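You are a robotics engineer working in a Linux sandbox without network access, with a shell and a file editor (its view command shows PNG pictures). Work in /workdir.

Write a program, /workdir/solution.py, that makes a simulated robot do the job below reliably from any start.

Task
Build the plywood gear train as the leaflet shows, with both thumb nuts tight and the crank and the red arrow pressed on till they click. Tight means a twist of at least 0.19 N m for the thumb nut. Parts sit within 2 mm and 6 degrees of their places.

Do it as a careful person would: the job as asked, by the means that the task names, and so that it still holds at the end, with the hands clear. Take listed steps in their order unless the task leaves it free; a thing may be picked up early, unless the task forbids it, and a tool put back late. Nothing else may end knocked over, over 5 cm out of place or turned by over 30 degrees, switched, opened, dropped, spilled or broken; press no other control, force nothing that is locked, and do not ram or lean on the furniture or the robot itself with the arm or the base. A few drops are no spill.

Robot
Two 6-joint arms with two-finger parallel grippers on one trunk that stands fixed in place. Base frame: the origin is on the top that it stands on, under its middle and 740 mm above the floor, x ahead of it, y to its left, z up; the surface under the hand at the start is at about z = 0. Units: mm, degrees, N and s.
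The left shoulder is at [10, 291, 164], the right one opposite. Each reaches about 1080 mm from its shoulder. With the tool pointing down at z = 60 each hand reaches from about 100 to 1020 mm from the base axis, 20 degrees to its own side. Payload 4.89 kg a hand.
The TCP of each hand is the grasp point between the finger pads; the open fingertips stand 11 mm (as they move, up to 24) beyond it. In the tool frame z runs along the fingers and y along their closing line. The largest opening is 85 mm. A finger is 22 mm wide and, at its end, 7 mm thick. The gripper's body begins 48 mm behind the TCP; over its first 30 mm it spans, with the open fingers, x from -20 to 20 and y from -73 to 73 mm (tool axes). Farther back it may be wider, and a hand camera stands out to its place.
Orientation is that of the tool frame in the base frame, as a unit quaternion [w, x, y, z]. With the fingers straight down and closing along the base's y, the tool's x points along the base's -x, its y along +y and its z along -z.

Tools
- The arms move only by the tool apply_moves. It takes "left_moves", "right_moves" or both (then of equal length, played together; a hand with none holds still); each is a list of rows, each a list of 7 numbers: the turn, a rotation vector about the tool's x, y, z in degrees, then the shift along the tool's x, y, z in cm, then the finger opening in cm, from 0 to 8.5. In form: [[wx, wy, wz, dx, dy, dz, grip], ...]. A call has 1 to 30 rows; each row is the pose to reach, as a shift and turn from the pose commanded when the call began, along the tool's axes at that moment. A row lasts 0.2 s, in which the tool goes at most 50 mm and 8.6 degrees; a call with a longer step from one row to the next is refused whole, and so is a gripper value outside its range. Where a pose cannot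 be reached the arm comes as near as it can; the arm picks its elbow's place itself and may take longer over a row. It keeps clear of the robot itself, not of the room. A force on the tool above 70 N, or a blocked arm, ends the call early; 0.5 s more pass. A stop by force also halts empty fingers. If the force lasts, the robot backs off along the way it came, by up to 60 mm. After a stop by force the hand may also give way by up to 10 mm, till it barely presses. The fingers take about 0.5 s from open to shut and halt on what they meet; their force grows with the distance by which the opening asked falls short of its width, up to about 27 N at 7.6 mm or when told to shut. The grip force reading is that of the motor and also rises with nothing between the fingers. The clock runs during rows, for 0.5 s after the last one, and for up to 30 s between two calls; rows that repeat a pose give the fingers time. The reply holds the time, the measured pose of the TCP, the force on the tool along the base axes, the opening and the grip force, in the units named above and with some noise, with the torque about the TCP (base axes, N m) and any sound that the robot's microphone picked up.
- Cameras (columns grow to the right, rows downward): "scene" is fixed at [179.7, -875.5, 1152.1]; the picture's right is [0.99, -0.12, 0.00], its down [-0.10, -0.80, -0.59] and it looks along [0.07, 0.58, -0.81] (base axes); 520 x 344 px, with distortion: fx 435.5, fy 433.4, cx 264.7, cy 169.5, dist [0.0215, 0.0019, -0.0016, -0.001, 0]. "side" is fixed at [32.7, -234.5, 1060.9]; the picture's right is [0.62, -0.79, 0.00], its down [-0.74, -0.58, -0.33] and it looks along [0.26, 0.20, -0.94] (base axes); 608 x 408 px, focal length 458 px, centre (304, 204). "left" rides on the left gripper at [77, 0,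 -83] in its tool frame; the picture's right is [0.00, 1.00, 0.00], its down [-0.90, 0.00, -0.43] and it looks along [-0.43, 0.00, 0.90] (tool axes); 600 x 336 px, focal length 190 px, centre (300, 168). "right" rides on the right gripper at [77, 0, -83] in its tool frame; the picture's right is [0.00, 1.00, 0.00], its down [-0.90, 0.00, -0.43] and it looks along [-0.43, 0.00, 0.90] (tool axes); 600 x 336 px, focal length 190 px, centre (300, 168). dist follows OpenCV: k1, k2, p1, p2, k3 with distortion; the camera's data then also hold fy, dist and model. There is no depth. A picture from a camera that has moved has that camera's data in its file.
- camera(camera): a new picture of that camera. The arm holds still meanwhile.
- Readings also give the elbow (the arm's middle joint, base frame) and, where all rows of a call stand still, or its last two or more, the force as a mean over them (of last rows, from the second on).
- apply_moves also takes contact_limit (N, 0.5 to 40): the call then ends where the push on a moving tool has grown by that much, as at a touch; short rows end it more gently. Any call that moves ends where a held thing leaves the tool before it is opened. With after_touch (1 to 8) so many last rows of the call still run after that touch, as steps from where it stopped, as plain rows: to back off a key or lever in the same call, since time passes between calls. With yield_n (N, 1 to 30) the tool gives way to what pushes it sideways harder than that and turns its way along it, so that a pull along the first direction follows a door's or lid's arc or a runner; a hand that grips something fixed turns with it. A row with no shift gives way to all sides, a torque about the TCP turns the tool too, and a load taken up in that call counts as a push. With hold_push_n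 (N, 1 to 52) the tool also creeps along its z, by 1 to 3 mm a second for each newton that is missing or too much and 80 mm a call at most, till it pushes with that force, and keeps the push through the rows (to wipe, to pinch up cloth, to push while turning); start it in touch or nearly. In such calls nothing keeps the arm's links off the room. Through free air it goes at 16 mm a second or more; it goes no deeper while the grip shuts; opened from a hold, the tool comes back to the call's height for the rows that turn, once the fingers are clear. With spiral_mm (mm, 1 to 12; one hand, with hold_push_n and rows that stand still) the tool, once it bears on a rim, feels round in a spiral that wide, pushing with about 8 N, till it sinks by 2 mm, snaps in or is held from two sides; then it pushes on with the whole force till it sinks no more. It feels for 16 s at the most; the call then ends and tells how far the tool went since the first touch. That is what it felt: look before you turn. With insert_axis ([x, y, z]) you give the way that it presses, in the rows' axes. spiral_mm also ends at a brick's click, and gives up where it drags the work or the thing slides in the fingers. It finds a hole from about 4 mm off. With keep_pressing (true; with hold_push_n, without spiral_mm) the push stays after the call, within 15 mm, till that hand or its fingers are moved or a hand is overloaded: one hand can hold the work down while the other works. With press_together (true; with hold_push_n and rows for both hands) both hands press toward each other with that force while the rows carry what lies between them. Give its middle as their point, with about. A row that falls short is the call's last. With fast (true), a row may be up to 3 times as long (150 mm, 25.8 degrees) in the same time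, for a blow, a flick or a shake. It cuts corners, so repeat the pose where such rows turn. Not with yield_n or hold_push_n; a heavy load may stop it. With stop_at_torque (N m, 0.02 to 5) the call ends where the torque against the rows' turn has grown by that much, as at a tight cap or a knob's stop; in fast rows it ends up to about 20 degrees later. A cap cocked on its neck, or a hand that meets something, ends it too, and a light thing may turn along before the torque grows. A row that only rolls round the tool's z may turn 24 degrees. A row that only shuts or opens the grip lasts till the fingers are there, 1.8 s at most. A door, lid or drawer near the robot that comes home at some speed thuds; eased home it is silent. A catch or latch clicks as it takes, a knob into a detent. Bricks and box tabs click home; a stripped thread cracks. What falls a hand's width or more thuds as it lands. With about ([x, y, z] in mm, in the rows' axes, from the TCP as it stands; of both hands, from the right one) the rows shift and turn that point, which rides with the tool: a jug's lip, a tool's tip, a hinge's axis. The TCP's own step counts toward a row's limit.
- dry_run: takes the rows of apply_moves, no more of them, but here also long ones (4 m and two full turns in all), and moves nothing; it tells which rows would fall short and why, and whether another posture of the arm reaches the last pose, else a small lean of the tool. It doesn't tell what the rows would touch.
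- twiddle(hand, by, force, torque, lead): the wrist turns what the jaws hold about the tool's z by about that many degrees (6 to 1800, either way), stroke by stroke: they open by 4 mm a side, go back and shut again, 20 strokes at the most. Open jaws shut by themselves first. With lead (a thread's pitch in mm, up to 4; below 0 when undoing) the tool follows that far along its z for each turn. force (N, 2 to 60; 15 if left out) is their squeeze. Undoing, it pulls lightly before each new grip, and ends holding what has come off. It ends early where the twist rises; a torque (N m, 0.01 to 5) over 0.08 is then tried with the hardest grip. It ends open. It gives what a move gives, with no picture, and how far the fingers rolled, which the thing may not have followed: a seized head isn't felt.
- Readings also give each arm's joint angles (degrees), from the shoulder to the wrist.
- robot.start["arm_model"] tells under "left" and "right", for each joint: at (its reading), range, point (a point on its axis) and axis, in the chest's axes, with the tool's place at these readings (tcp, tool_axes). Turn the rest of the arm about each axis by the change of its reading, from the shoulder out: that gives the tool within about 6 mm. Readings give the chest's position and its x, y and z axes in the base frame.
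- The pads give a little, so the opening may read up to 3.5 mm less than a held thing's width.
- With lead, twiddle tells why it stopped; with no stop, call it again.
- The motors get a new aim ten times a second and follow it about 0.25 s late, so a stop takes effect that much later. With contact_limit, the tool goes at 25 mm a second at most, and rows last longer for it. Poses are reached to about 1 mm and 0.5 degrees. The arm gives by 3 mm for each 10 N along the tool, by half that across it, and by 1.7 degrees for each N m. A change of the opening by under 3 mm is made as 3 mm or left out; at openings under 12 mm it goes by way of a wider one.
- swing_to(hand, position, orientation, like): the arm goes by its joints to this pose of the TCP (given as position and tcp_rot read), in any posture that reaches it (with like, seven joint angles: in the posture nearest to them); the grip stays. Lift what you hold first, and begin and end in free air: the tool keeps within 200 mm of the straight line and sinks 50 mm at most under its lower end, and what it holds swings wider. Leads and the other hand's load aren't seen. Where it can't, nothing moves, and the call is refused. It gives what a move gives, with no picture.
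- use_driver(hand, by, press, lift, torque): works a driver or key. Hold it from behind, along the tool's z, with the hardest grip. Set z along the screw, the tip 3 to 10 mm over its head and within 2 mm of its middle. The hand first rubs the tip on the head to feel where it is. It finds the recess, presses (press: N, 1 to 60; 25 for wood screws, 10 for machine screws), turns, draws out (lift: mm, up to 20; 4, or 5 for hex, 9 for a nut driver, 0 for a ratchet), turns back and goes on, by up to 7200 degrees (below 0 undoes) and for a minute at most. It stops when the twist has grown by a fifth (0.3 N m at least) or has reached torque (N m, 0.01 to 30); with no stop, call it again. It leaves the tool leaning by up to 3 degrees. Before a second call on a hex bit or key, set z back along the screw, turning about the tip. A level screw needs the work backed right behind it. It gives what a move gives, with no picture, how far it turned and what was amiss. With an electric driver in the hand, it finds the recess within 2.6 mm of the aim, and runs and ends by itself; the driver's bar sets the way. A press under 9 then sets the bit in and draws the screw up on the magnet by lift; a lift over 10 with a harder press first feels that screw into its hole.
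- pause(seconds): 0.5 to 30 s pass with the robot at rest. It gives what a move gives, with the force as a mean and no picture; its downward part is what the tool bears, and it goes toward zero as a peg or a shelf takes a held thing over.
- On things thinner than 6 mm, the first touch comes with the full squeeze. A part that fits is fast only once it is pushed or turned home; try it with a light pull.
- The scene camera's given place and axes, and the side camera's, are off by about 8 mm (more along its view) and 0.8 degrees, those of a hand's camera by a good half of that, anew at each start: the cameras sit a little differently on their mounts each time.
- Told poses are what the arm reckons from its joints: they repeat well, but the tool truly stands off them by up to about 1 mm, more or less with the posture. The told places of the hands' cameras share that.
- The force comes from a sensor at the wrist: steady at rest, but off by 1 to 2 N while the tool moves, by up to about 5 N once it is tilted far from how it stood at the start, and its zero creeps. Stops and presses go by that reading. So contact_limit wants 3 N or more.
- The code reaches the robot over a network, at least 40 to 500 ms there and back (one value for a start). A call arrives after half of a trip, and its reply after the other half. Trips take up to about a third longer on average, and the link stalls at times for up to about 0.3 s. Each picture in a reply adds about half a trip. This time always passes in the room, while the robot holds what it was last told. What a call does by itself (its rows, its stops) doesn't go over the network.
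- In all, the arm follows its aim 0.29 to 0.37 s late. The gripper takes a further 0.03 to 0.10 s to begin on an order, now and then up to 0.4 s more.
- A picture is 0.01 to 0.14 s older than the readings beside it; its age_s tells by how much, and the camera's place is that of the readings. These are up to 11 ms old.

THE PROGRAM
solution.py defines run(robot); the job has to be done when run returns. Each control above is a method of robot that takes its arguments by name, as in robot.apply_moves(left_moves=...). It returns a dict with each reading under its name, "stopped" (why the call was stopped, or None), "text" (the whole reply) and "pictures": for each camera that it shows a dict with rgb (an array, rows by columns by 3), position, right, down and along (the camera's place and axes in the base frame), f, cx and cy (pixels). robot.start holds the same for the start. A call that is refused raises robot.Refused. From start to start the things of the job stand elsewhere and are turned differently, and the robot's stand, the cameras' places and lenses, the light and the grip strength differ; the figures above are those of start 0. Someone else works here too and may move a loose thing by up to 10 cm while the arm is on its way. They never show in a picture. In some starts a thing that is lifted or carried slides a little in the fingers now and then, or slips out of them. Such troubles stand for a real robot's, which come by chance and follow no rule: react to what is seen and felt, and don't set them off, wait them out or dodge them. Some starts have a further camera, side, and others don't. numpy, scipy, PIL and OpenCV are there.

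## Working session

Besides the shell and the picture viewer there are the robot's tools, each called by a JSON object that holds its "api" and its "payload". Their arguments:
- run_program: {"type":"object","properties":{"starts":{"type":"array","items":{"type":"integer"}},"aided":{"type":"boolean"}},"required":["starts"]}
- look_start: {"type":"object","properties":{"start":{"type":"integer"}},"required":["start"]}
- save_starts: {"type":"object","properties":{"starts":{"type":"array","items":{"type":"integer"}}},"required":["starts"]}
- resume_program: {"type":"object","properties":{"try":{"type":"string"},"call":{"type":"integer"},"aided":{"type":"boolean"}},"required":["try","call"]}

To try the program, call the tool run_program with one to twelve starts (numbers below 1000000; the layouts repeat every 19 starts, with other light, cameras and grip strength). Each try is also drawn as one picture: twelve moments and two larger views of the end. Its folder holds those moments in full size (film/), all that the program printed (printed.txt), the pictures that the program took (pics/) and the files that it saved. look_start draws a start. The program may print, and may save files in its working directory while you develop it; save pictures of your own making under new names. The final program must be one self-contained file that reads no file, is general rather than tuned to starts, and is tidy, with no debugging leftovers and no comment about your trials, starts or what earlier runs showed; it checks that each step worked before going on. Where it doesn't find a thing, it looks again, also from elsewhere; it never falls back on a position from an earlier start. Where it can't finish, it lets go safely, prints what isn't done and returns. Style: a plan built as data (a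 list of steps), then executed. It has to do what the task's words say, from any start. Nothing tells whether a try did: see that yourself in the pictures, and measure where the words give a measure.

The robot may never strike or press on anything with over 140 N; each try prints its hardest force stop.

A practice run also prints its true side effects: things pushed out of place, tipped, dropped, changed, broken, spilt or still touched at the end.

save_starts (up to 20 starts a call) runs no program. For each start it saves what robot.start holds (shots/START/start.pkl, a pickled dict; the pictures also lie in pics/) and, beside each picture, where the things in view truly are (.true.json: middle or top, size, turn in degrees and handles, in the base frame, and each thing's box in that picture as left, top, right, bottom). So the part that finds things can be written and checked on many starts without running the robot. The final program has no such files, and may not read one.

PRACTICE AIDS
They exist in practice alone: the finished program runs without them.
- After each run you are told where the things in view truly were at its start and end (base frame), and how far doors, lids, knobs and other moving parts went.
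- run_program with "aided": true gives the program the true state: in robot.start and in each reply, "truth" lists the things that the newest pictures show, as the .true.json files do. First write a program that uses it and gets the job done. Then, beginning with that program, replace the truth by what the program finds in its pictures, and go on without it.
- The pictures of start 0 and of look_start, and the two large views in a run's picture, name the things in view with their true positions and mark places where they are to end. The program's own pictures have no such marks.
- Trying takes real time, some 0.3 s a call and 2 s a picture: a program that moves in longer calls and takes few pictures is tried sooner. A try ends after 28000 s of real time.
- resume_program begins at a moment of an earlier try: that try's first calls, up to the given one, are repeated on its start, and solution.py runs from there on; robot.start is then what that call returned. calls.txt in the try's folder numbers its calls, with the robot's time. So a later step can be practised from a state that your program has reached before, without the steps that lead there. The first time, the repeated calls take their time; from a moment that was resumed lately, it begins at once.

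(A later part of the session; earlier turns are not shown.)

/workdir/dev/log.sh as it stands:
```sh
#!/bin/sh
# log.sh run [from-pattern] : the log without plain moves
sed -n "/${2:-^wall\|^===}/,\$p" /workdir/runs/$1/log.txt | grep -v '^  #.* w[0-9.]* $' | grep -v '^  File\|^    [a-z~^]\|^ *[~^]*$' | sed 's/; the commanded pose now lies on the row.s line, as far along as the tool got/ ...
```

{"api": "run_program", "payload": {"starts": [124,132,104,137,149,145,146,135], "aided": true}}

```text
start 124: the program ran to its end; ended at 1475 s after 664 calls; force stops 0; side effects: none; picture: runs/030_start124/film.png
truly, at the start (base frame, mm): gear train base middle [295.0, 71.0, 37.0], turned 33.0 degrees; drive pinion middle [334.0, 234.0, 50.0], turned 69.0 degrees; double gear middle [355.0, 390.0, 24.0], turned -108.0 degrees; double gear middle [168.0, 274.0, 8.0], turned -83.0 degrees; output gear middle [415.0, 252.0, 41.0], turned -64.0 degrees; short spacer middle [196.0, 411.0, 5.0], turned 129.0 degrees; tall spacer middle [311.0, 325.0, 25.0], turned -128.0 degrees; pillar sleeve middle [337.0, -389.0, 34.0], turned 17.0 degrees; pillar sleeve middle [287.0, -227.0, 34.0], turned -83.0 degrees; bridge plate middle [392.0, -270.0, 28.0], turned -89.0 degrees; thumb nut middle [198.0, -139.0, 6.0], turned 92.0 degrees; thumb nut middle [370.0, -86.0, 6.0], turned 36.0 degrees; crank middle [300.0, -308.0, 27.0], turned -59.0 degrees; arrow middle [277.0, -181.0, 22.0], turned 106.0 degrees; gear train leaflet middle [585.0, 99.0, 133.0], turned -85.0 degrees; gear parts board middle [341.0, 338.0, 8.0], turned -91.0 degrees
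truly, at the end (base frame, mm): gear train base middle [295.0, 69.0, 37.0], turned 34.0 degrees; drive pinion middle [242.0, 34.0, 56.0], turned -146.0 degrees; double gear middle [313.0, 81.0, 39.0], turned 34.0 degrees; double gear middle [278.0, 58.0, 30.0], turned 34.0 degrees; output gear middle [349.0, 105.0, 65.0], turned -147.0 degrees; short spacer middle [313.0, 81.0, 27.0], turned 147.0 degrees; tall spacer middle [349.0, 104.0, 31.0], turned -162.0 degrees; pillar sleeve middle [202.0, 7.0, 38.0], turned -33.0 degrees; bridge plate middle [296.0, 69.0, 59.0], turned -146.0 degrees; thumb nut middle [202.0, 7.0, 68.0], turned 63.0 degrees; thumb nut middle [389.0, 131.0, 68.0], turned -101.0 degrees; crank middle [249.0, 24.0, 91.0], turned 34.0 degrees; arrow middle [355.0, 96.0, 86.0], turned 33.0 degrees; gear parts board middle [341.0, 338.0, 8.0], turned -91.0 degrees; bridge parts board middle [330.0, -271.0, 13.0], turned -89.0 degrees
['step 12 '] ['#155 the drive pinion slipped out of the fingers', '#319 the pillar sleeve slipped out of the fingers', '#423 the thumb nut slipped out of the fingers', '#589 the crank slipped out of the fingers'] ['The gear train is built.', 'END clock 1474.7 cpu 88 MB 367']

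start 132: the program ran to its end; ended at 2138 s after 844 calls; force stops 0; side effects: none; picture: runs/030_start132/film.png
truly, at the start (base frame, mm): gear train base middle [287.0, -57.0, 37.0], turned 67.0 degrees; drive pinion middle [461.0, 188.0, 34.0], turned -166.0 degrees; double gear middle [364.0, 250.0, 24.0], turned -77.0 degrees; double gear middle [235.0, 144.0, 24.0], turned 111.0 degrees; output gear middle [368.0, 160.0, 41.0], turned -90.0 degrees; short spacer middle [433.0, 107.0, 5.0], turned -31.0 degrees; tall spacer middle [273.0, 292.0, 25.0], turned 105.0 degrees; pillar sleeve middle [467.0, -356.0, 18.0], turned -105.0 degrees; pillar sleeve middle [336.0, -303.0, 34.0], turned -87.0 degrees; bridge plate middle [398.0, -352.0, 28.0], turned -87.0 degrees; thumb nut middle [183.0, -270.0, 6.0], turned -165.0 degrees; thumb nut middle [208.0, -391.0, 6.0], turned -168.0 degrees; crank middle [331.0, -354.0, 27.0], turned 104.0 degrees; arrow middle [289.0, -553.0, 6.0], turned -15.0 degrees; gear train leaflet middle [614.0, -39.0, 133.0], turned -90.0 degrees; bridge parts board middle [336.0, -356.0, 13.0], turned -87.0 degrees
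truly, at the end (base frame, mm): gear train base middle [283.0, -62.0, 37.0], turned 66.0 degrees; drive pinion middle [257.0, -120.0, 56.0], turned -113.0 degrees; double gear middle [291.0, -42.0, 39.0], turned 66.0 degrees; double gear middle [274.0, -81.0, 30.0], turned -113.0 degrees; output gear middle [308.0, -3.0, 65.0], turned 66.0 degrees; short spacer middle [292.0, -42.0, 27.0], turned 27.0 degrees; tall spacer middle [308.0, -3.0, 31.0], turned -47.0 degrees; pillar sleeve middle [328.0, 41.0, 38.0], turned 178.0 degrees; pillar sleeve middle [238.0, -164.0, 38.0], turned 43.0 degrees; bridge plate middle [283.0, -61.0, 59.0], turned -114.0 degrees; thumb nut middle [238.0, -164.0, 68.0], turned -141.0 degrees; thumb nut middle [328.0, 41.0, 68.0], turned 25.0 degrees; crank middle [268.0, -125.0, 91.0], turned 67.0 degrees; arrow middle [318.0, -8.0, 86.0], turned 66.0 degrees; gear parts board middle [320.0, 240.0, 8.0], turned -90.0 degrees; bridge parts board middle [336.0, -356.0, 13.0], turned -87.0 degrees
['step 12 '] ['#166 the fingers did not close on the double gear as they shou', '#194 the double gear slipped out of the fingers', '#307 the output gear slipped out of the fingers', '#470 the thumb nut slipped out of the fingers', '#663 the arrow slipped out of the fingers'] ['The gear train is built.', 'END clock 2137.6 cpu 105 MB 361']

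start 104: the program ran to its end; ended at 1518 s after 652 calls; force stops 0; side effects: none; picture: runs/030_start104/film.png
truly, at the start (base frame, mm): gear train base middle [314.0, 50.0, 37.0], turned 76.0 degrees; drive pinion middle [277.0, 507.0, 34.0], turned -142.0 degrees; double gear middle [364.0, 350.0, 24.0], turned -77.0 degrees; double gear middle [174.0, 185.0, 8.0], turned -52.0 degrees; output gear middle [197.0, 415.0, 33.0], turned -161.0 degrees; short spacer middle [394.0, 280.0, 21.0], turned 55.0 degrees; tall spacer middle [300.0, 371.0, 25.0], turned 155.0 degrees; pillar sleeve middle [442.0, -191.0, 18.0], turned -38.0 degrees; pillar sleeve middle [322.0, -203.0, 34.0], turned -90.0 degrees; bridge plate middle [382.0, -255.0, 28.0], turned -90.0 degrees; thumb nut middle [261.0, -424.0, 6.0], turned 79.0 degrees; thumb nut middle [198.0, -206.0, 6.0], turned 91.0 degrees; crank middle [290.0, -291.0, 27.0], turned -60.0 degrees; arrow middle [172.0, -90.0, 6.0], turned 88.0 degrees; gear train leaflet middle [608.0, 17.0, 133.0], turned -90.0 degrees; gear parts board middle [320.0, 340.0, 8.0], turned -90.0 degrees
truly, at the end (base frame, mm): gear train base middle [313.0, 50.0, 37.0], turned 76.0 degrees; drive pinion middle [297.0, -12.0, 56.0], turned -103.0 degrees; double gear middle [318.0, 71.0, 39.0], turned 74.0 degrees; double gear middle [307.0, 29.0, 30.0], turned -103.0 degrees; output gear middle [328.0, 112.0, 65.0], turned -102.0 degrees; short spacer middle [318.0, 71.0, 27.0], turned -124.0 degrees; tall spacer middle [328.0, 112.0, 31.0], turned -36.0 degrees; pillar sleeve middle [339.0, 159.0, 38.0], turned -151.0 degrees; pillar sleeve middle [286.0, -59.0, 38.0], turned -127.0 degrees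; bridge plate middle [313.0, 50.0, 59.0], turned -104.0 degrees; thumb nut middle [339.0, 159.0, 68.0], turned -52.0 degrees; thumb nut middle [286.0, -59.0, 68.0], turned -25.0 degrees; crank middle [309.0, -15.0, 91.0], turned 77.0 degrees; arrow middle [338.0, 109.0, 86.0], turned 76.0 degrees; gear parts board middle [320.0, 340.0, 8.0], turned -90.0 degrees; bridge parts board middle [320.0, -255.0, 13.0], turned -90.0 degrees
['step 12 '] ['#164 the base is not to be seen in its place', '#327 the base is not to be seen in its place', '#523 the base is not to be seen in its place'] ['The gear train is built.', 'END clock 1517.5 cpu 77 MB 355']

start 137: the program ran to its end; ended at 1734 s after 779 calls; force stops 0; side effects: none; picture: runs/030_start137/film.png
truly, at the start (base frame, mm): gear train base middle [327.0, 146.0, 37.0], turned -92.0 degrees; drive pinion middle [445.0, 550.0, 34.0], turned -106.0 degrees; double gear middle [355.0, 445.0, 24.0], turned -74.0 degrees; double gear middle [221.0, 175.0, 8.0], turned -43.0 degrees; output gear middle [224.0, 547.0, 41.0], turned 128.0 degrees; short spacer middle [311.0, 519.0, 21.0], turned 174.0 degrees; tall spacer middle [290.0, 469.0, 25.0], turned -49.0 degrees; pillar sleeve middle [426.0, -81.0, 18.0], turned -149.0 degrees; pillar sleeve middle [290.0, -97.0, 34.0], turned 27.0 degrees; bridge plate middle [368.0, -152.0, 28.0], turned -91.0 degrees; thumb nut middle [322.0, -327.0, 6.0], turned -65.0 degrees; thumb nut middle [200.0, -172.0, 6.0], turned 50.0 degrees; crank middle [291.0, -163.0, 27.0], turned -103.0 degrees; arrow middle [206.0, -59.0, 6.0], turned 163.0 degrees; gear parts board middle [312.0, 433.0, 8.0], turned -87.0 degrees; gear train leaflet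 middle [589.0, 197.0, 133.0], turned -94.0 degrees
truly, at the end (base frame, mm): gear train base middle [324.0, 145.0, 37.0], turned -92.0 degrees; drive pinion middle [326.0, 208.0, 56.0], turned -95.0 degrees; double gear middle [323.0, 123.0, 39.0], turned -92.0 degrees; double gear middle [324.0, 166.0, 30.0], turned -91.0 degrees; output gear middle [321.0, 81.0, 65.0], turned 88.0 degrees; short spacer middle [323.0, 123.0, 27.0], turned -23.0 degrees; tall spacer middle [321.0, 81.0, 31.0], turned -149.0 degrees; pillar sleeve middle [328.0, 256.0, 38.0], turned 172.0 degrees; pillar sleeve middle [320.0, 33.0, 38.0], turned -8.0 degrees; bridge plate middle [324.0, 145.0, 59.0], turned -92.0 degrees; thumb nut middle [319.0, 33.0, 68.0], turned -27.0 degrees; thumb nut middle [328.0, 257.0, 68.0], turned 165.0 degrees; crank middle [314.0, 209.0, 91.0], turned -94.0 degrees; arrow middle [310.0, 81.0, 86.0], turned -92.0 degrees; gear parts board middle [312.0, 433.0, 8.0], turned -87.0 degrees; bridge parts board middle [306.0, -151.0, 13.0], turned -91.0 degrees
['step 12 '] ['#112 the tall spacer slipped out of the fingers', '#198 the fingers did not close on the double gear as they shou', '#232 the double gear slipped out of the fingers', '#356 the pillar sleeve slipped out of the fingers', '#476 the thumb nut is not between the fingers', '#632 the arrow slipped out of the fingers'] ['The gear train is built.', 'END clock 1733.6 cpu 89 MB 355']

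start 149: the program ran to its end; ended at 3203 s after 1348 calls; force stops 0; side effects: none; picture: runs/030_start149/film.png
truly, at the start (base frame, mm): gear train base middle [324.0, 62.0, 37.0], turned -2.0 degrees; drive pinion middle [250.0, 165.0, 34.0], turned -178.0 degrees; double gear middle [346.0, 356.0, 24.0], turned -81.0 degrees; double gear middle [180.0, 364.0, 8.0], turned 55.0 degrees; output gear middle [380.0, 245.0, 41.0], turned -161.0 degrees; short spacer middle [465.0, 427.0, 5.0], turned -157.0 degrees; tall spacer middle [274.0, 365.0, 25.0], turned 180.0 degrees; pillar sleeve middle [370.0, -50.0, 18.0], turned 12.0 degrees; pillar sleeve middle [315.0, -241.0, 34.0], turned -59.0 degrees; bridge plate middle [361.0, -269.0, 28.0], turned -90.0 degrees; thumb nut middle [172.0, -120.0, 6.0], turned 4.0 degrees; thumb nut middle [431.0, -238.0, 6.0], turned 5.0 degrees; crank middle [296.0, -280.0, 27.0], turned -83.0 degrees; arrow middle [307.0, -143.0, 22.0], turned -156.0 degrees; gear train leaflet middle [612.0, 96.0, 133.0], turned -90.0 degrees; gear parts board middle [301.0, 348.0, 8.0], turned -94.0 degrees
truly, at the end (base frame, mm): gear train base middle [323.0, 60.0, 37.0], turned -2.0 degrees; drive pinion middle [259.0, 62.0, 56.0], turned 166.0 degrees; double gear middle [302.0, 61.0, 30.0], turned 6.0 degrees; double gear middle [344.0, 60.0, 39.0], turned 172.0 degrees; output gear middle [387.0, 59.0, 65.0], turned -179.0 degrees; short spacer middle [344.0, 60.0, 27.0], turned 60.0 degrees; pillar sleeve middle [211.0, 64.0, 38.0], turned 172.0 degrees; pillar sleeve middle [435.0, 57.0, 38.0], turned 114.0 degrees; bridge plate middle [323.0, 61.0, 59.0], turned -2.0 degrees; thumb nut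 middle [211.0, 64.0, 68.0], turned 97.0 degrees; thumb nut middle [435.0, 57.0, 68.0], turned -125.0 degrees; crank middle [261.0, -255.0, 23.0], turned -61.0 degrees; arrow middle [387.0, 48.0, 86.0], turned -2.0 degrees; bridge parts board middle [299.0, -269.0, 13.0], turned -90.0 degrees; gear parts board middle [301.0, 348.0, 8.0], turned -94.0 degrees
EXC RuntimeError('too long')
['step 12 '] ['#95 the short spacer slipped out of the fingers', '#233 the double gear slipped out of the fingers', '#354 the fingers did not close on the pillar sleeve as they sh', '#437 the base is not to be seen in its place', '#475 the thumb nut slipped out of the fingers', '#647 the thumb nut slipped out of the fingers', '#772 the crank slipped out of the fingers', '#839 the right hand did not arrive', '#842 the crank slipped out of the fingers'] ['END clock 3202.6 cpu 262 MB 359']

start 145: the program ran to its end; ended at 2107 s after 851 calls; force stops 0; side effects: none; picture: runs/030_start145/film.png
truly, at the start (base frame, mm): gear train base middle [321.0, -31.0, 37.0], turned -154.0 degrees; drive pinion middle [382.0, 398.0, 34.0], turned -96.0 degrees; double gear middle [354.0, 194.0, 24.0], turned -6.0 degrees; double gear middle [232.0, 387.0, 17.0], turned -113.0 degrees; output gear middle [258.0, 170.0, 41.0], turned -78.0 degrees; short spacer middle [404.0, 270.0, 5.0], turned 23.0 degrees; tall spacer middle [298.0, 275.0, 25.0], turned 8.0 degrees; pillar sleeve middle [431.0, -357.0, 18.0], turned 148.0 degrees; pillar sleeve middle [334.0, -377.0, 34.0], turned 76.0 degrees; bridge plate middle [374.0, -380.0, 28.0], turned -92.0 degrees; thumb nut middle [211.0, -426.0, 12.0], turned 62.0 degrees; thumb nut middle [220.0, -185.0, 6.0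], turned -50.0 degrees; crank middle [277.0, -365.0, 27.0], turned 18.0 degrees; arrow middle [440.0, -204.0, 6.0], turned 118.0 degrees; gear train leaflet middle [602.0, -36.0, 133.0], turned -85.0 degrees; gear parts board middle [302.0, 247.0, 8.0], turned -85.0 degrees
truly, at the end (base frame, mm): gear train base middle [321.0, -33.0, 37.0], turned -154.0 degrees; drive pinion middle [378.0, -4.0, 56.0], turned -156.0 degrees; double gear middle [340.0, -24.0, 30.0], turned 31.0 degrees; double gear middle [301.0, -42.0, 39.0], turned 21.0 degrees; output gear middle [263.0, -61.0, 65.0], turned 29.0 degrees; short spacer middle [301.0, -42.0, 27.0], turned 40.0 degrees; tall spacer middle [263.0, -61.0, 31.0], turned -62.0 degrees; pillar sleeve middle [421.0, 17.0, 38.0], turned -41.0 degrees; pillar sleeve middle [220.0, -83.0, 38.0], turned -39.0 degrees; bridge plate middle [321.0, -33.0, 59.0], turned 26.0 degrees; thumb nut middle [220.0, -83.0, 68.0], turned 0.0 degrees; thumb nut middle [421.0, 17.0, 68.0], turned -39.0 degrees; crank middle [373.0, 7.0, 91.0], turned -155.0 degrees; arrow middle [258.0, -51.0, 86.0], turned -153.0 degrees; bridge parts board middle [312.0, -378.0, 13.0], turned -92.0 degrees; gear parts board middle [302.0, 247.0, 8.0], turned -85.0 degrees
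['step 12 '] ['#273 the base is not to be seen in its place', '#461 the base is not to be seen in its place', '#547 no thumb nut is to be seen', '#609 no thumb nut is to be seen'] ['The gear train is built.', 'END clock 2107.3 cpu 129 MB 358']

start 146: the program ran to its end; ended at 1556 s after 639 calls; force stops 0; side effects: none; picture: runs/030_start146/film.png
truly, at the start (base frame, mm): gear train base middle [320.0, 95.0, 37.0], turned -90.0 degrees; drive pinion middle [438.0, 544.0, 34.0], turned -117.0 degrees; double gear middle [364.0, 400.0, 24.0], turned -77.0 degrees; double gear middle [351.0, 558.0, 8.0], turned 98.0 degrees; output gear middle [210.0, 215.0, 25.0], turned -138.0 degrees; short spacer middle [397.0, 297.0, 21.0], turned 27.0 degrees; tall spacer middle [275.0, 387.0, 25.0], turned -88.0 degrees; pillar sleeve middle [250.0, -189.0, 34.0], turned 131.0 degrees; pillar sleeve middle [309.0, -146.0, 34.0], turned -87.0 degrees; bridge plate middle [372.0, -194.0, 28.0], turned -87.0 degrees; thumb nut middle [283.0, -390.0, 6.0], turned -24.0 degrees; thumb nut middle [183.0, -160.0, 6.0], turned -156.0 degrees; crank middle [282.0, -236.0, 27.0], turned -57.0 degrees; arrow middle [414.0, -10.0, 6.0], turned -80.0 degrees; gear train leaflet middle [581.0, 140.0, 133.0], turned -89.0 degrees; gear parts board middle [320.0, 390.0, 8.0], turned -90.0 degrees
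truly, at the end (base frame, mm): gear train base middle [319.0, 93.0, 37.0], turned -90.0 degrees; drive pinion middle [319.0, 157.0, 56.0], turned 87.0 degrees; double gear middle [319.0, 115.0, 30.0], turned -86.0 degrees; double gear middle [319.0, 72.0, 39.0], turned 86.0 degrees; output gear middle [318.0, 29.0, 65.0], turned 90.0 degrees; short spacer middle [318.0, 72.0, 27.0], turned 151.0 degrees; pillar sleeve middle [318.0, -19.0, 38.0], turned -114.0 degrees; pillar sleeve middle [319.0, 205.0, 38.0], turned 88.0 degrees; bridge plate middle [319.0, 93.0, 59.0], turned -90.0 degrees; thumb nut middle [318.0, -19.0, 68.0], turned 82.0 degrees; thumb nut middle [319.0, 205.0, 68.0], turned -71.0 degrees; crank middle [307.0, 158.0, 91.0], turned -93.0 degrees; arrow middle [307.0, 29.0, 86.0], turned -89.0 degrees; gear parts board middle [320.0, 390.0, 8.0], turned -90.0 degrees; bridge parts board middle [310.0, -198.0, 13.0], turned -87.0 degrees
['step 12 '] ['#111 the base is not to be seen in its place', '#549 the base is not to be seen in its place'] ['The gear train is built.', 'END clock 1555.6 cpu 76 MB 355']

start 135: the program ran to its end; ended at 1587 s after 621 calls; force stops 0; side effects: none; picture: runs/030_start135/film.png
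truly, at the start (base frame, mm): gear train base middle [231.0, 34.0, 37.0], turned 176.0 degrees; drive pinion middle [145.0, 263.0, 34.0], turned 88.0 degrees; double gear middle [315.0, 345.0, 24.0], turned -78.0 degrees; double gear middle [400.0, 311.0, 8.0], turned 18.0 degrees; output gear middle [327.0, 530.0, 25.0], turned -24.0 degrees; short spacer middle [164.0, 494.0, 5.0], turned 60.0 degrees; tall spacer middle [252.0, 367.0, 25.0], turned -138.0 degrees; pillar sleeve middle [137.0, -79.0, 18.0], turned -24.0 degrees; pillar sleeve middle [295.0, -237.0, 34.0], turned -167.0 degrees; bridge plate middle [346.0, -247.0, 28.0], turned -87.0 degrees; thumb nut middle [357.0, -76.0, 6.0], turned 39.0 degrees; thumb nut middle [232.0, -101.0, 6.0], turned -169.0 degrees; crank middle [240.0, -210.0, 27.0], turned -133.0 degrees; arrow middle [224.0, -408.0, 6.0], turned -89.0 degrees; gear train leaflet middle [563.0, 1.0, 133.0], turned -91.0 degrees; bridge parts board middle [284.0, -250.0, 13.0], turned -87.0 degrees
truly, at the end (base frame, mm): gear train base middle [230.0, 31.0, 37.0], turned 176.0 degrees; drive pinion middle [294.0, 27.0, 56.0], turned 176.0 degrees; double gear middle [209.0, 32.0, 39.0], turned 176.0 degrees; double gear middle [251.0, 29.0, 30.0], turned -6.0 degrees; output gear middle [166.0, 35.0, 65.0], turned -3.0 degrees; short spacer middle [209.0, 32.0, 27.0], turned -148.0 degrees; tall spacer middle [167.0, 35.0, 31.0], turned 63.0 degrees; pillar sleeve middle [342.0, 23.0, 38.0], turned 20.0 degrees; pillar sleeve middle [119.0, 39.0, 38.0], turned -48.0 degrees; bridge plate middle [231.0, 31.0, 59.0], turned 176.0 degrees; thumb nut middle [342.0, 23.0, 68.0], turned 77.0 degrees; thumb nut middle [118.0,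 38.0, 68.0], turned -97.0 degrees; crank middle [295.0, 39.0, 91.0], turned 176.0 degrees; arrow middle [167.0, 46.0, 86.0], turned 177.0 degrees; gear parts board middle [271.0, 336.0, 8.0], turned -91.0 degrees; bridge parts board middle [284.0, -250.0, 13.0], turned -87.0 degrees
['step 12 '] ['#106 the base is not to be seen in its place', '#275 the base is not to be seen in its place'] ['The gear train is built.', 'END clock 1586.8 cpu 64 MB 356']
```

```bash
cd /workdir; sh dev/log.sh 030_start149 "=== step 12" 230 | head -120
```

```text
=== step 12 the crank pressed on the drive pinion call 747 clock 1865.5
 base sup [0.67] d [-0.03 -0.01] 0.00 err[-0.1  0.4 -0. ] yaw -2 tilt 0
 shaft 756 drive pinion c[259.    62.43  56.18] yaw 165.7 tilt 0.1 ~err[0.  0.4 0.2] yaw 166 tilt 0
   sups   [0.37, 0.18, 0.2, 0.21, 0.21]
 spot 760 0.67 crank c[ 296.26 -280.14   26.75] yaw -82.7 tilt 0.0 ~err[ 0.3 -0.1 -0.2] yaw -83 tilt 0
 move right direct lean 0/0 worth 1.44 width 22 open 38 daring 0 goal [259.04  62.36  79.8 ] tilt 0
  #765 dry_run every row is in reach
   felt False miss [ 0.2  0.2 -0. ] 
   sups seize [0.43, 0.43] 
DROP the crank pressed on the drive pinion 25 at 769
TROUBLE #772 the crank slipped out of the fingers
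the crank pressed on the drive pinion: the crank slipped out of the fingers
 base sup [0.65] d [ 0.06 -0.21] 0.04 err[-0.   0.2 -0. ] yaw -2 tilt 0
 shaft 784 drive pinion c[259.05  62.18  56.18] yaw 165.4 tilt 0.1 ~err[0.1 0.2 0.2] yaw 166 tilt 0
   sups   [0.33, 0.2, 0.21, 0.21, 0.19]
 spot 787 0.57 crank c[247.51 -31.34  11.01] yaw 91.4 tilt 90.3 ~err[-0.5  0.7  2. ] yaw 94 tilt 90
 spot 792 0.60 crank c[247.02 -31.62   9.76] yaw 95.9 tilt 89.8 ~err[-1.   0.4  0.8] yaw 94 tilt 90
 spot 801 0.59 crank c[247.02 -31.89   9.02] yaw 93.5 tilt 90.2 ~err[-1.   0.1  0. ] yaw 94 tilt 90
 round 4 crank c[247.05 -31.89   8.95] yaw 93.2 tilt 90.2 ~err[-0.9  0.1 -0. ] yaw 94 tilt 90
   sups walk_round [0.46] 
 move right interim lean 2/2 worth 2.26 width 12 open 28 daring 0 goal [ 250.19 -267.2    26.93] tilt 90
  #806 dry_run every row is in reach
   felt False miss [ 0.  -0.6  0. ] 
   sups seize [0.39, 0.44] 
 load 812 sup 0.57 d [-0.2  0.3  0. ] [0.  0.1 1. ] crank c[ 260.2  -254.89  114.97] yaw 91.5 tilt 90.3 ~err[ 0.2 -0.9 -0. ] yaw 91 tilt 90
  #813 2004s  r30 contact=4 p[ 256.2 -267.9   44.7] F[ 0.  -0.1  1. ] T[-0.01 -0.03  0.  ] w12.1 stopped in row 30 (right hand): TOUCH
   felt True miss [ 0.  -0.2  2.7] h 14.2
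 spot 818 0.60 crank c[ 259.48 -254.96   25.13] yaw 72.8 tilt 91.6 ~err[-0.5  0.   0.1] yaw 95 tilt 90
 spot 827 0.64 crank c[ 259.54 -254.87   24.86] yaw 92.9 tilt 90.3 ~err[-0.5  0.1 -0.1] yaw 95 tilt 90
 round 4 crank c[ 259.55 -254.87   24.86] yaw 93.3 tilt 90.2 ~err[-0.5  0.1 -0.1] yaw 95 tilt 90
   sups walk_round [0.49] 
 move right interim lean 3/3 worth 2.26 width 12 open 28 daring 0 goal [ 250.34 -267.34   26.96] tilt 90
  #832 dry_run every row is in reach
   felt False miss [-0.1 -0.5 -0.1] 
   sups seize [0.46, 0.47] 
 load 838 sup 0.62 d [1.8 0.2 1.7] [ 0.1 13.8 -0.2] crank c[ 259.91 -256.2   113.78] yaw 94.6 tilt 90.3 ~err[-0.1 -1.2 -2.2] yaw 91 tilt 91
  #839 2051s  r30 contact=4 p[ 257.5 -270.7   56.2] F[0.8 0.  1.3] T[-0.07  0.09  0.02] w12.1 right hand out of reach, approached as far as the arm can: row 29 (row 29: the arm would meet the robot's body; short by 6.0 mm and 0.0 
TROUBLE #839 the right hand did not arrive
the crank pressed on the drive pinion: the right hand did not arrive
  #842 2059s  r16  p[ 330.  -500.7  259.6] F[0.  0.7 0. ] T[-0.12  0.01 -0.01] w0.0 heard: thud | stopped in row 16 (right hand): the held thing left the tool
TROUBLE #842 the crank slipped out of the fingers
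the crank pressed on the drive pinion: the crank slipped out of the fingers
 base sup [0.63] d [-0.14 -0.22] -0.00 err[-0.2 -0.  -0. ] yaw -2 tilt 0
 shaft 852 drive pinion c[258.92  61.96  56.18] yaw 165.8 tilt 0.1 ~err[-0.1 -0.   0.2] yaw 166 tilt 0
   sups   [0.31, 0.21, 0.21, 0.22, 0.2]
 spot 857 0.22 crank c[ 338.01 -508.47   14.6 ] yaw -19.4 tilt 89.8 ~err[152.  -64.5   7.6] yaw -56 tilt 163
 spot 860 0.21 crank c[ 338.01 -508.47   14.6 ] yaw -19.4 tilt 89.8 ~err[152.  -64.5   7.6] yaw -56 tilt 163
 spot 863 0.62 crank c[ 186.57 -446.02   10.29] yaw -53.4 tilt 165.4 ~err[ 0.6 -2.   3.3] yaw -56 tilt 163
 spot 866 0.65 crank c[ 184.91 -443.83    7.87] yaw -56.0 tilt 163.0 ~err[-1.1  0.2  0.9] yaw -56 tilt 163
 spot 875 0.64 crank c[ 184.83 -443.8     7.66] yaw -56.0 tilt 162.9 ~err[-1.2  0.2  0.7] yaw -56 tilt 163
 round 4 crank c[ 184.79 -443.84    7.37] yaw -56.1 tilt 163.0 ~err[-1.2  0.2  0.4] yaw -56 tilt 163
   sups walk_round [0.5] 
 move right interim lean 42/42 worth -0.08 width 22 open 38 daring 0 goal [ 248.54 -263.21   30.63] tilt 163
  #880 dry_run right hand would fall short: row 25, 26, 27, 28 (row 25: the arm would meet the robot's body; short by 3.0 mm and 0.0 degrees; no clear posture reaches the last pose from here; it does with the tool t
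  #881 dry_run right hand would fall short: row 30 (row 30: the arm would meet the robot's body; short by 6.0 mm and 0.0 degrees; no clear posture reaches the last pose from here; it does with the tool turned by [-1
   sups seize [0.54, 0.52] 
 move right interim lean 43/43 worth -0.08 width 22 open 38 daring 0 goal [ 248.6  -263.39   30.72] tilt 162
  #886 dry_run right hand would fall short: row 27, 28 (row 27: the arm would meet the robot's body; short by 6.0 mm and 0.0 degrees; another posture of the arm reaches the last pose)
  #887 dry_run every row is in reach
   felt False miss [ 0.1 -0.3 -0. ] 
   sups seize [0.55, 0.52] 
 load 894 sup 0.29 d [1.  0.9 0. ] [ 0.  -0.6 -1.1] crank c[ 260.14 -255.24  112.9 ] yaw -54.6 tilt 161.9 ~err[-1.9 -0.2 -1.1] yaw -59 tilt 159
  #895 2194s  r29 contact=4 p[ 252.3 -267.1   47.5] F[1.9 0.8 3.1] T[-0.21  0.13  0.12] w21.6 stopped in row 29 (right hand): TOUCH
   felt True miss [-0.1  0.5  1.5] h 11.5
 spot 901 0.68 crank c[ 260.41 -253.85   22.61] yaw -60.0 tilt 164.4 ~err[-1.6 -0.8 -0.4] yaw -60 tilt 163
 spot 911 0.59 crank c[ 261.12 -253.89   23.14] yaw -60.2 tilt 163.5 ~err[-0.9 -0.9  0.1] yaw -60 tilt 163
 round 4 crank c[ 261.12 -253.89   23.15] yaw -60.2 tilt 163.5 ~err[-0.9 -0.9  0.1] yaw -60 tilt 163
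   sups walk_round [0.46] 
 move right interim lean 4/4 worth 1.92 width 22 open 38 daring 0 goal [ 247.98 -262.29   30.58] tilt 164
  #916 dry_run every row is in reach
   felt False miss [ 0.2 -0.4  0.1] 
   sups seize [0.51, 0.47] 
 load 922 sup 0.48 d [0.  0.1 0. ] [-0.  -0.1 -0.3] crank c[ 260.12 -255.07  112.81] yaw -59.7 tilt 163.7 ~err[-0.9 -0.1 -0.2] yaw -59 tilt 163
  #923 2268s  r30 contact=4 p[ 249.2 -259.8   43.8] F[-0.2  0.5  1.1] T[-0.07 -0.12  0.  ] w21.6 stopped in row 30 (right hand): TOUCH
   felt True miss [-0.3  0.3  2.6] h 12.4
 spot 928 0.66 crank c[ 259.96 -254.49   23.18] yaw -59.7 tilt 163.9 ~err[-0.  -0.5  0.2] yaw -60 tilt 163
 spot 937 0.61 crank c[ 260.07 -254.31   23.23] yaw -59.8 tilt 163.1 ~err[ 0.1 -0.3  0.2] yaw -60 tilt 163
 round 4 crank c[ 260.07 -254.31   23.24] yaw -59.8 tilt 163.1 ~err[ 0.1 -0.3  0.2] yaw -60 tilt 163
   sups walk_round [0.46] 
 move right interim lean 4/4 worth 1.93 width 22 open 38 daring 0 goal [ 247.97 -262.37   30.64] tilt 163
  #942 dry_run every row is in reach
   felt False miss [0.4 0.2 0.1] 
   sups seize [0.5, 0.48] 
 load 948 sup 0.52 d [-0.2  0.4  0. ] [ 0.  -0.1  0.2] crank c[ 260.12 -254.99  112.85] yaw -59.9 tilt 163.3 ~err[-0.9  0.  -0.1] yaw -60 tilt 163
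  #949 2320s  r30 contact=4 p[ 250.  -259.7   43.7] F[0.2 0.5 1. ] T[-0.08 -0.04  0.  ] w21.6 stopped in row 30 (right hand): TOUCH
   felt True miss [ 0.1 -0.3  2.3] h 12.2
 spot 954 0.66 crank c[ 259.88 -255.01   23.04] yaw -59.9 tilt 164.4 ~err[-0.1 -0.   0. ] yaw -60 tilt 163
 spot 963 0.60 crank c[ 259.99 -255.     23.29] yaw -60.1 tilt 163.6 ~err[-0.   0.   0.3] yaw -60 tilt 163
 round 4 crank c[ 259.99 -254.99   23.3 ] yaw -60.1 tilt 163.6 ~err[-0.   0.   0.3] yaw -60 tilt 163
   sups walk_round [0.45] 
 move right interim lean 4/4 worth 1.86 width 22 open 38 daring 0 goal [ 247.99 -262.29   30.58] tilt 164
  #968 dry_run every row is in reach
   felt False miss [-0.5  0.2  0.3] 
   sups seize [0.52, 0.47] 
 load 974 sup 0.49 d [-0.1  0.4  0. ] [ 0.1  0.3 -0. ] crank c[ 260.78 -255.06  112.68] yaw -60.0 tilt 163.6 ~err[-0.2 -0.1 -0.3] yaw -60 tilt 163
  #975 2376s  r30 contact=4 p[ 245.3 -264.3   44.5] F[-0.4  0.8  1.1] T[-0.12 -0.12  0.02] w21.6 stopped in row 30 (right hand): TOUCH
   felt True miss [ 0.1 -0.4  2.5] h 12.2
 spot 980 0.65 crank c[ 259.77 -255.36   23.11] yaw -59.8 tilt 164.0 ~err[-0.2 -0.4  0.1] yaw -60 tilt 163
 spot 989 0.61 crank c[ 259.97 -255.16   23.06] yaw -60.0 tilt 163.4 ~err[-0.  -0.2  0.1] yaw -60 tilt 163
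 round 4 crank c[ 259.97 -255.16   23.06] yaw -60.0 tilt 163.4 ~err[-0.  -0.2  0.1] yaw -60 tilt 163
   sups walk_round [0.46] 
 move right interim lean 4/4 worth 1.90 width 22 open 38 daring 0 goal [ 247.97 -262.3    30.6 ] tilt 163
  #994 dry_run every row is in reach
   felt False miss [0.4 0.3 0.2] 
   sups seize [0.54, 0.47] 
 load 1000 sup 0.57 d [-0.2  0.4 -0. ] [ 0.  -0.3 -1. ] crank c[ 260.41 -254.91  113.17] yaw -59.1 tilt 163.0 ~err[-0.6  0.1 -0.8] yaw -60 tilt 163
  #1001 2431s  r30 contact=4 p[ 249.9 -260.4   43.4] F[-0.3  1.1  1. ] T[-0.16 -0.05  0.01] w21.6 stopped in row 30 (right hand): TOUCH
   felt True miss [-0.3 -0.7  2.1] h 11.9
TROUBLE #1003 the crank can't be taken the right way
the crank pressed on the drive pinion: the crank can't be taken the right way
 base sup [0.64] d [-0.03  0.36] 0.01 err[-0.2  0.4 -0. ] yaw -2 tilt 0
 shaft 1015 drive pinion c[258.88  62.31  56.18] yaw 165.7 tilt 0.1 ~err[-0.1  0.3  0.2] yaw 166 tilt 0
   sups   [0.33, 0.19, 0.21, 0.23, 0.18]
 spot 1020 0.70 crank c[ 259.8  -255.64   23.02] yaw -60.4 tilt 163.3 ~err[-0.2  0.4  0. ] yaw -60 tilt 163
 spot 1029 0.64 crank c[ 259.81 -255.75   23.17] yaw -60.2 tilt 163.2 ~err[-0.2  0.3  0.2] yaw -60 tilt 163
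 round 4 crank c[ 259.78 -255.71   23.17] yaw -60.1 tilt 163.2 ~err[-0.2  0.3  0.2] yaw -60 tilt 163
   sups walk_round [0.49] 
 move right interim lean 5/5 worth 1.87 width 22 open 38 daring 0 goal [ 248.   -262.37   30.61] tilt 163
  #1034 dry_run every row is in reach
   felt False miss [0.5 0.3 0.2] 
```

```bash
cd /workdir; cat dev/u5.py; cat dev/p1.py | head -50; sh dev/log.sh 030_start145 "=== step 9" 200 | head -60
```

```text
exec(open('/workdir/dev/rv.py').read())
def show(b,part,m): return '%s %s lean %.0f/%.0f worth %.2f width %.0f open %.0f daring %d tilt %.0f'%(m.arm.name,'direct' if m.direct else 'interim',lean_of(part.pose@m.grasp),lean_of(m.goal@m.grasp),m.worth,m.width,m.opening,b.daring,tilt_of(m.goal))
for name,n,i in(('018_start61',338,7),('018_start67',138,1),('018_start73',586,12),('018_start69',504,10)):
    R=Run(name); n=max(k for k in R.meta if k<=n); b=R.bench(n); step=PLAN[i]; part=min(b.loose(step.kind),key=lambda t:norm(t.middle-b.base.middle)); t0=time.time()
    print(name,n,apply(inverse(b.base.pose),part.middle).round(),tilt_of(part.pose))
    try: print(show(b,part,b.choose_move(part,b.seat(step))))
    except Trouble as e: print(e)
    print('%.0fs'%(time.time()-t0))
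R=Run('018_start57'); n=max(k for k in R.meta if k<348); b=R.bench(n); step=PLAN[10]; part=b.loose(NUT)[0]
m=b.choose_move(part,b.seat(step)); arm=m.arm; arm.opening=m.opening; goal=backed(part.pose@m.grasp,APPROACH)
w=b.route(arm,goal); print('route',None if w is None else len(w))
# offline: plans for every part of every layout, from true poses (tilted ones from the vision data)
exec(open('/workdir/dev/data.py').read()); exec(open('/workdir/dev/fake.py').read())
import multiprocessing as mp
SEATS=[(SHORT_SPACER,AXLES[2],21.8),(TALL_SPACER,AXLES[3],21.8),(PINION,AXLES[0],21.8),(DOUBLE_GEAR,AXLES[1],21.8),(DOUBLE_GEAR,AXLES[2],30.8),(OUTPUT_GEAR,AXLES[3],39.8),(SLEEVE,POSTS[0],20),(SLEEVE,POSTS[1],20),(BRIDGE,0,56),(NUT,POSTS[0],62),(NUT,POSTS[1],62),(CRANK,AXLES[0],79.8),(ARROW,AXLES[3],79.8)]
def guess(t,things):
    k=KINDS[t['name']]; p=true_pose(t)
    if p is not None: return p
    S=Search([],things); R=np.array([(turn(t['yaw']*Z)@turn(t['tilt']*toward(a)))[:3,:3] for a in range(0,360,10)])
    R=np.array([(turn(y*Z)@turn(t['tilt']*X))[:3,:3] for y in range(0,360,5)])
    P=S.resting(k,R,k.middle,np.array(t['centre'][:2]))
    return P[np.argmin(P[:,2,3])]
def world(n):
    f=Fake(n); J=Planner(f); T=truth(n)
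    if n in{s%19 for s in RUNS}: T=load([s for s in RUNS if s%19==n][0])[2]
    for t in sorted(T,key=lambda t:-t['size'][0]): J.things.append(Thing(KINDS[t['name']],guess(t,J.things)))
    J.base=J.loose(BASE)[0]; J.turn_cradle()
    J.left=[t for t in T if 'leaflet' in t['name']][0]['centre'][1]+690
    J.walls=room_walls(J.left,J.loose(LEAFLET)[0]); J.arms[0].home[1,3]=min(J.arms[0].home[1,3],J.left-210)
    for a in J.arms: a.pose=a.home.copy()
    return J
def describe(part,m):
    return '%s l%.0f/%.0f w%.2f%s'%(m.arm.name[0],lean_of(part.pose@m.grasp),lean_of(m.goal@m.grasp),m.worth,'' if m.opening>m.width+10 else ' narrow')
def one(n):
    J=world(n); out='%d: '%n; t0=time.time()
    for i,(k,x,z) in enumerate(SEATS):
        seat=J.base.pose@shift(x,0,z); L=J.loose(k)
        if not L: out+=k.name+' MISSING; '; continue
        part=L[0]; arm=J.nearest_arm(part.middle); txt=''
        for j in range(4):
            try: m=J.choose_move(part,seat); d=m.direct
            except Trouble: txt+='STUCK R%.0f t%.0f'%(norm((part.middle-arm.root)[:2]),tilt_of(part.pose)); break
            if d:
                if txt or lean_of(part.pose@m.grasp)>15 or m.worth<1.3 or m.arm is not arm: txt+=describe(part,m)
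                break
            txt+='via(%s t%.0f) '%(describe(part,m),tilt_of(m.goal)); g=m.goal
            up=Z*np.sign(g[2,2]) if k.reversible else Z
            part.pose=g if between(g[:3,2],up)>70 else Search([],J.others(part)).resting(k,(turn(aligning(g[:3,2],up))@g)[None,:3,:3],k.middle,apply(g,k.middle)[:2])[0]
        if txt: out+=k.name[:8]+' '+txt+'; '
        part.pose=seat; J.fitted[i]=part
    return out+'%.0fs'%(time.time()-t0)
if __name__=='__main__':
    for k in set(s[0] for s in SEATS): print(k.name,[len(grasps(k,h)[0]) for h in k.handles],end='; ')
    print()
    with mp.Pool(2) as P:
        for t in P.imap(one,[int(a) for a in sys.argv[1:]] or range(19)): print(t,flush=True)
=== step 9 the thumb nut tight on the first post call 365 clock 811.9
 base sup [0.69] d [ 2.18 -0.57] 0.02 err[ 0.2 -0.6  0. ] yaw -154 tilt 0
 hanging 0.11 [420.8   18.63  57.27] yaw 91 tilt 26.4
 stock [('base', [321.0, -32.0, 37.0]), ('leaflet', [607.0, -34.0, 131.0]), ('gear board', [303.0, 246.0, 8.0]), ('bridge board', [311.0, -377.0, 15.0]), ('arrow', [440.0, -204.0, 6.0]), ('crank', [27
 spot 425 0.08 thumb nut c[321.23 -31.61   6.  ] yaw -153.9 tilt 0.0 ~err[101.2 153.4   0. ] yaw -50 tilt 0
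 spot 428 0.67 thumb nut c[ 219.72 -185.26    6.  ] yaw 123.4 tilt 0.0 ~err[-0.3 -0.3 -0. ] yaw -50 tilt 0
 round 4 thumb nut c[ 220.09 -185.18    6.  ] yaw 124.4 tilt 0.0 ~err[ 0.1 -0.2  0. ] yaw -50 tilt 0
   sups walk_round [0.43, 0.21] 
 move right direct lean 0/0 worth 1.96 width 25 open 41 daring 0 goal [421.7   17.65  62.  ] tilt 0
  #443 dry_run every row is in reach
   felt False miss [-0.2  0.2 -0.1] 
   sups seize [0.42, 0.42] 
 load 449 sup 0.38 d [-0.5 -0.1  0. ] [ 0.  -0.5 -0. ] thumb nut c[421.53  17.17 114.  ] yaw 146.1 tilt 0.3 ~err[-0.5  0.2 -1. ] yaw -26 tilt 0
 base sup [0.58] d [-0.34  1.19] 0.06 err[-0.1  0.6 -0. ] yaw -154 tilt 0
   felt False miss [ 0.3 -0.6  0.5] h 81.5
 load 452 sup 0.39 d [ 0.  0. -0.] [-0.  -0.6 -0.2] thumb nut c[421.76  18.28  87.62] yaw 146.3 tilt 0.4 ~err[-0.2  0.3 -0.4] yaw -26 tilt 1
 base sup [0.56] d [-0.14 -0.26] 0.12 err[-0.3  0.3 -0. ] yaw -154 tilt 0
  #453 989s  r8 contact=8.0 p[420.9  18.5  93.3] F[-0.1  0.4  0.7] T[-0.05 -0.02  0.04] w25.6 stopped in row 8 (right hand): TOUCH
   felt True miss [-0.  -0.2  5.1] h 66.9
 base sup [0.54] d [-0.22  0.21] -0.27 err[-0.5  0.5 -0. ] yaw -154 tilt 0
 onpin 456 5.4 thumb nut c[421.23  18.65  73.38] yaw 146.3 tilt 0.2 ~err[ 0.2  0.7 -0.6] yaw -25 tilt 0
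   sups find_on_pin [0.19, 0.44, 0.44, 0.41] 
SHIFT ('screw_down', 9) -50 30 4 at 457
 base sup [0.05] d [0. 0.] 0.00 err[-50.5  30.5  -0. ] yaw -154 tilt 0
TROUBLE #461 the base is not to be seen in its place
the thumb nut tight on the first post: the base is not to be seen in its place
 base sup [0.59] d [0.07 0.15] -0.03 err[-0.3  0.5 -0. ] yaw -154 tilt 0
 base sup [0.61] d [-0.01 -0.06] 0.11 err[-0.3  0.4 -0. ] yaw -154 tilt 0
 base sup [0.61] d [-0. -0.] -0.00 err[-0.3  0.4 -0. ] yaw -154 tilt 0
 onpin 479 5.3 thumb nut c[421.03  18.52  73.28] yaw 146.2 tilt 0.1 ~err[ 0.   0.5 -0.7] yaw -25 tilt 0
   sups find_on_pin [0.52, 0.55, 0.54, 0.54] 
   felt False miss [-0.  -0.1  0. ] 
  #481 1106s twiddle r0 hand=right by=1440.0 torque=0.27 lead=1.0 p[420.8  18.6  90.2] F[-0.9  1.2  0.5] T[-0.18 -0.11  0.02] w38.8 fingers rolled: 1190.0 | strokes: 7
  #482 1146s twiddle r0 hand=right by=532.5 torque=0.27 lead=1.0 p[421.2  18.5  89.2] F[-0.7  1.   0.3] T[-0.14 -0.09  0.03] w38.8 fingers rolled: 532.0 | strokes: 4
  #483 1175s twiddle r0 hand=right by=360.0 torque=0.27 lead=1.0 p[421.3  18.1  87.5] F[-0.4  1.   0.6] T[-0.13 -0.04  0.04] w38.8 fingers rolled: 360.0 | strokes: 3
  #484 1198s twiddle r0 hand=right by=360.0 torque=0.27 lead=0.05 p[421.5  18.3  87.6] F[0.1 0.7 0.3] T[-0.1   0.05  0.03] w38.4 fingers rolled: 80.0 | strokes: 3 | stopped: the twist at the wrist ros
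 base sup [0.59] d [-0.37 -0.02] -0.27 err[-0.7  0.4 -0. ] yaw -154 tilt 0
 onpin 486 -0.2 thumb nut c[421.34  18.17  67.76] yaw 145.8 tilt 0.1 ~err[-0.7  0.2 -0.2] yaw -39 tilt 0
   sups find_on_pin [0.47, 0.47, 0.19, 0.19] 
 done None local [-0.27  0.   -0.24] spin 0.0 thumb nut c[421.34  18.17  67.76] yaw 145.8 tilt 0.1 ~err[-0.7  0.2 -0.2] yaw -39 tilt 0
=== step 10 the thumb nut tight on the second post call 487 clock 1202.2
 base sup [0.56] d [ 0.64 -0.95] 0.03 err[-0.  -0.5 -0. ] yaw -154 tilt 0
 hanging 0.02 [219.32 -81.07  60.24] yaw 10 tilt 18.8
 stock [('base', [321.0, -32.0, 37.0]), ('leaflet', [607.0, -34.0, 131.0]), ('gear board', [303.0, 246.0, 8.0]), ('bridge board', [311.0, -377.0, 15.0]), ('arrow', [440.0, -204.0, 6.0]), ('crank', [27
 spot 547 0.04 thumb nut c[320.97 -31.55   6.  ] yaw -154.2 tilt 0.0 ~err[-101.   -49.5  -62. ] yaw -39 tilt 0
TROUBLE #547 no thumb nut is to be seen
the thumb nut tight on the second post: no thumb nut is to be seen
 base sup [0.54] d [-0.1  0.6] -0.04 err[-0.1  0.1  0. ] yaw -154 tilt 0
 hanging 0.01 [221.24 -80.66  60.32] yaw -7 tilt 41.0
 stock [('base', [321.0, -31.0, 37.0]), ('leaflet', [607.0, -34.0, 131.0]), ('gear board', [303.0, 246.0, 8.0]), ('bridge board', [311.0, -377.0, 15.0]), ('arrow', [440.0, -204.0, 6.0]), ('crank', [27
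 spot 609 0.02 thumb nut c[320.87 -30.94   6.  ] yaw -154.2 tilt 0.0 ~err[-101.1  -48.9  -62. ] yaw -39 tilt 0
TROUBLE #609 no thumb nut is to be seen
the thumb nut tight on the second post: no thumb nut is to be seen
 base sup [0.54] d [ 0.14 -0.03] 0.01 err[0. 0. 0.] yaw -154 tilt 0
 hanging 0.01 [221.46 -80.74  60.2 ] yaw -6 tilt 40.8
 stock [('base', [321.0, -31.0, 37.0]), ('leaflet', [607.0, -34.0, 131.0]), ('gear board', [303.0, 246.0, 8.0]), ('bridge board', [311.0, -377.0, 15.0]), ('arrow', [440.0, -204.0, 6.0]), ('crank', [27
 spot 673 0.32 thumb nut c[ 210.78 -425.84   12.88] yaw -67.8 tilt 62.7 ~err[-0.2  0.2  0.9] yaw 62 tilt 62
 spot 682 0.32 thumb nut c[ 210.79 -425.83   13.09] yaw -64.5 tilt 62.6 ~err[-0.2  0.2  1.1] yaw 62 tilt 62
 round 4 thumb nut c[ 210.77 -425.84   14.58] yaw -64.2 tilt 63.0 ~err[-0.2  0.2  2.6] yaw 62 tilt 62
   sups walk_round [0.3, 0.22] 
```

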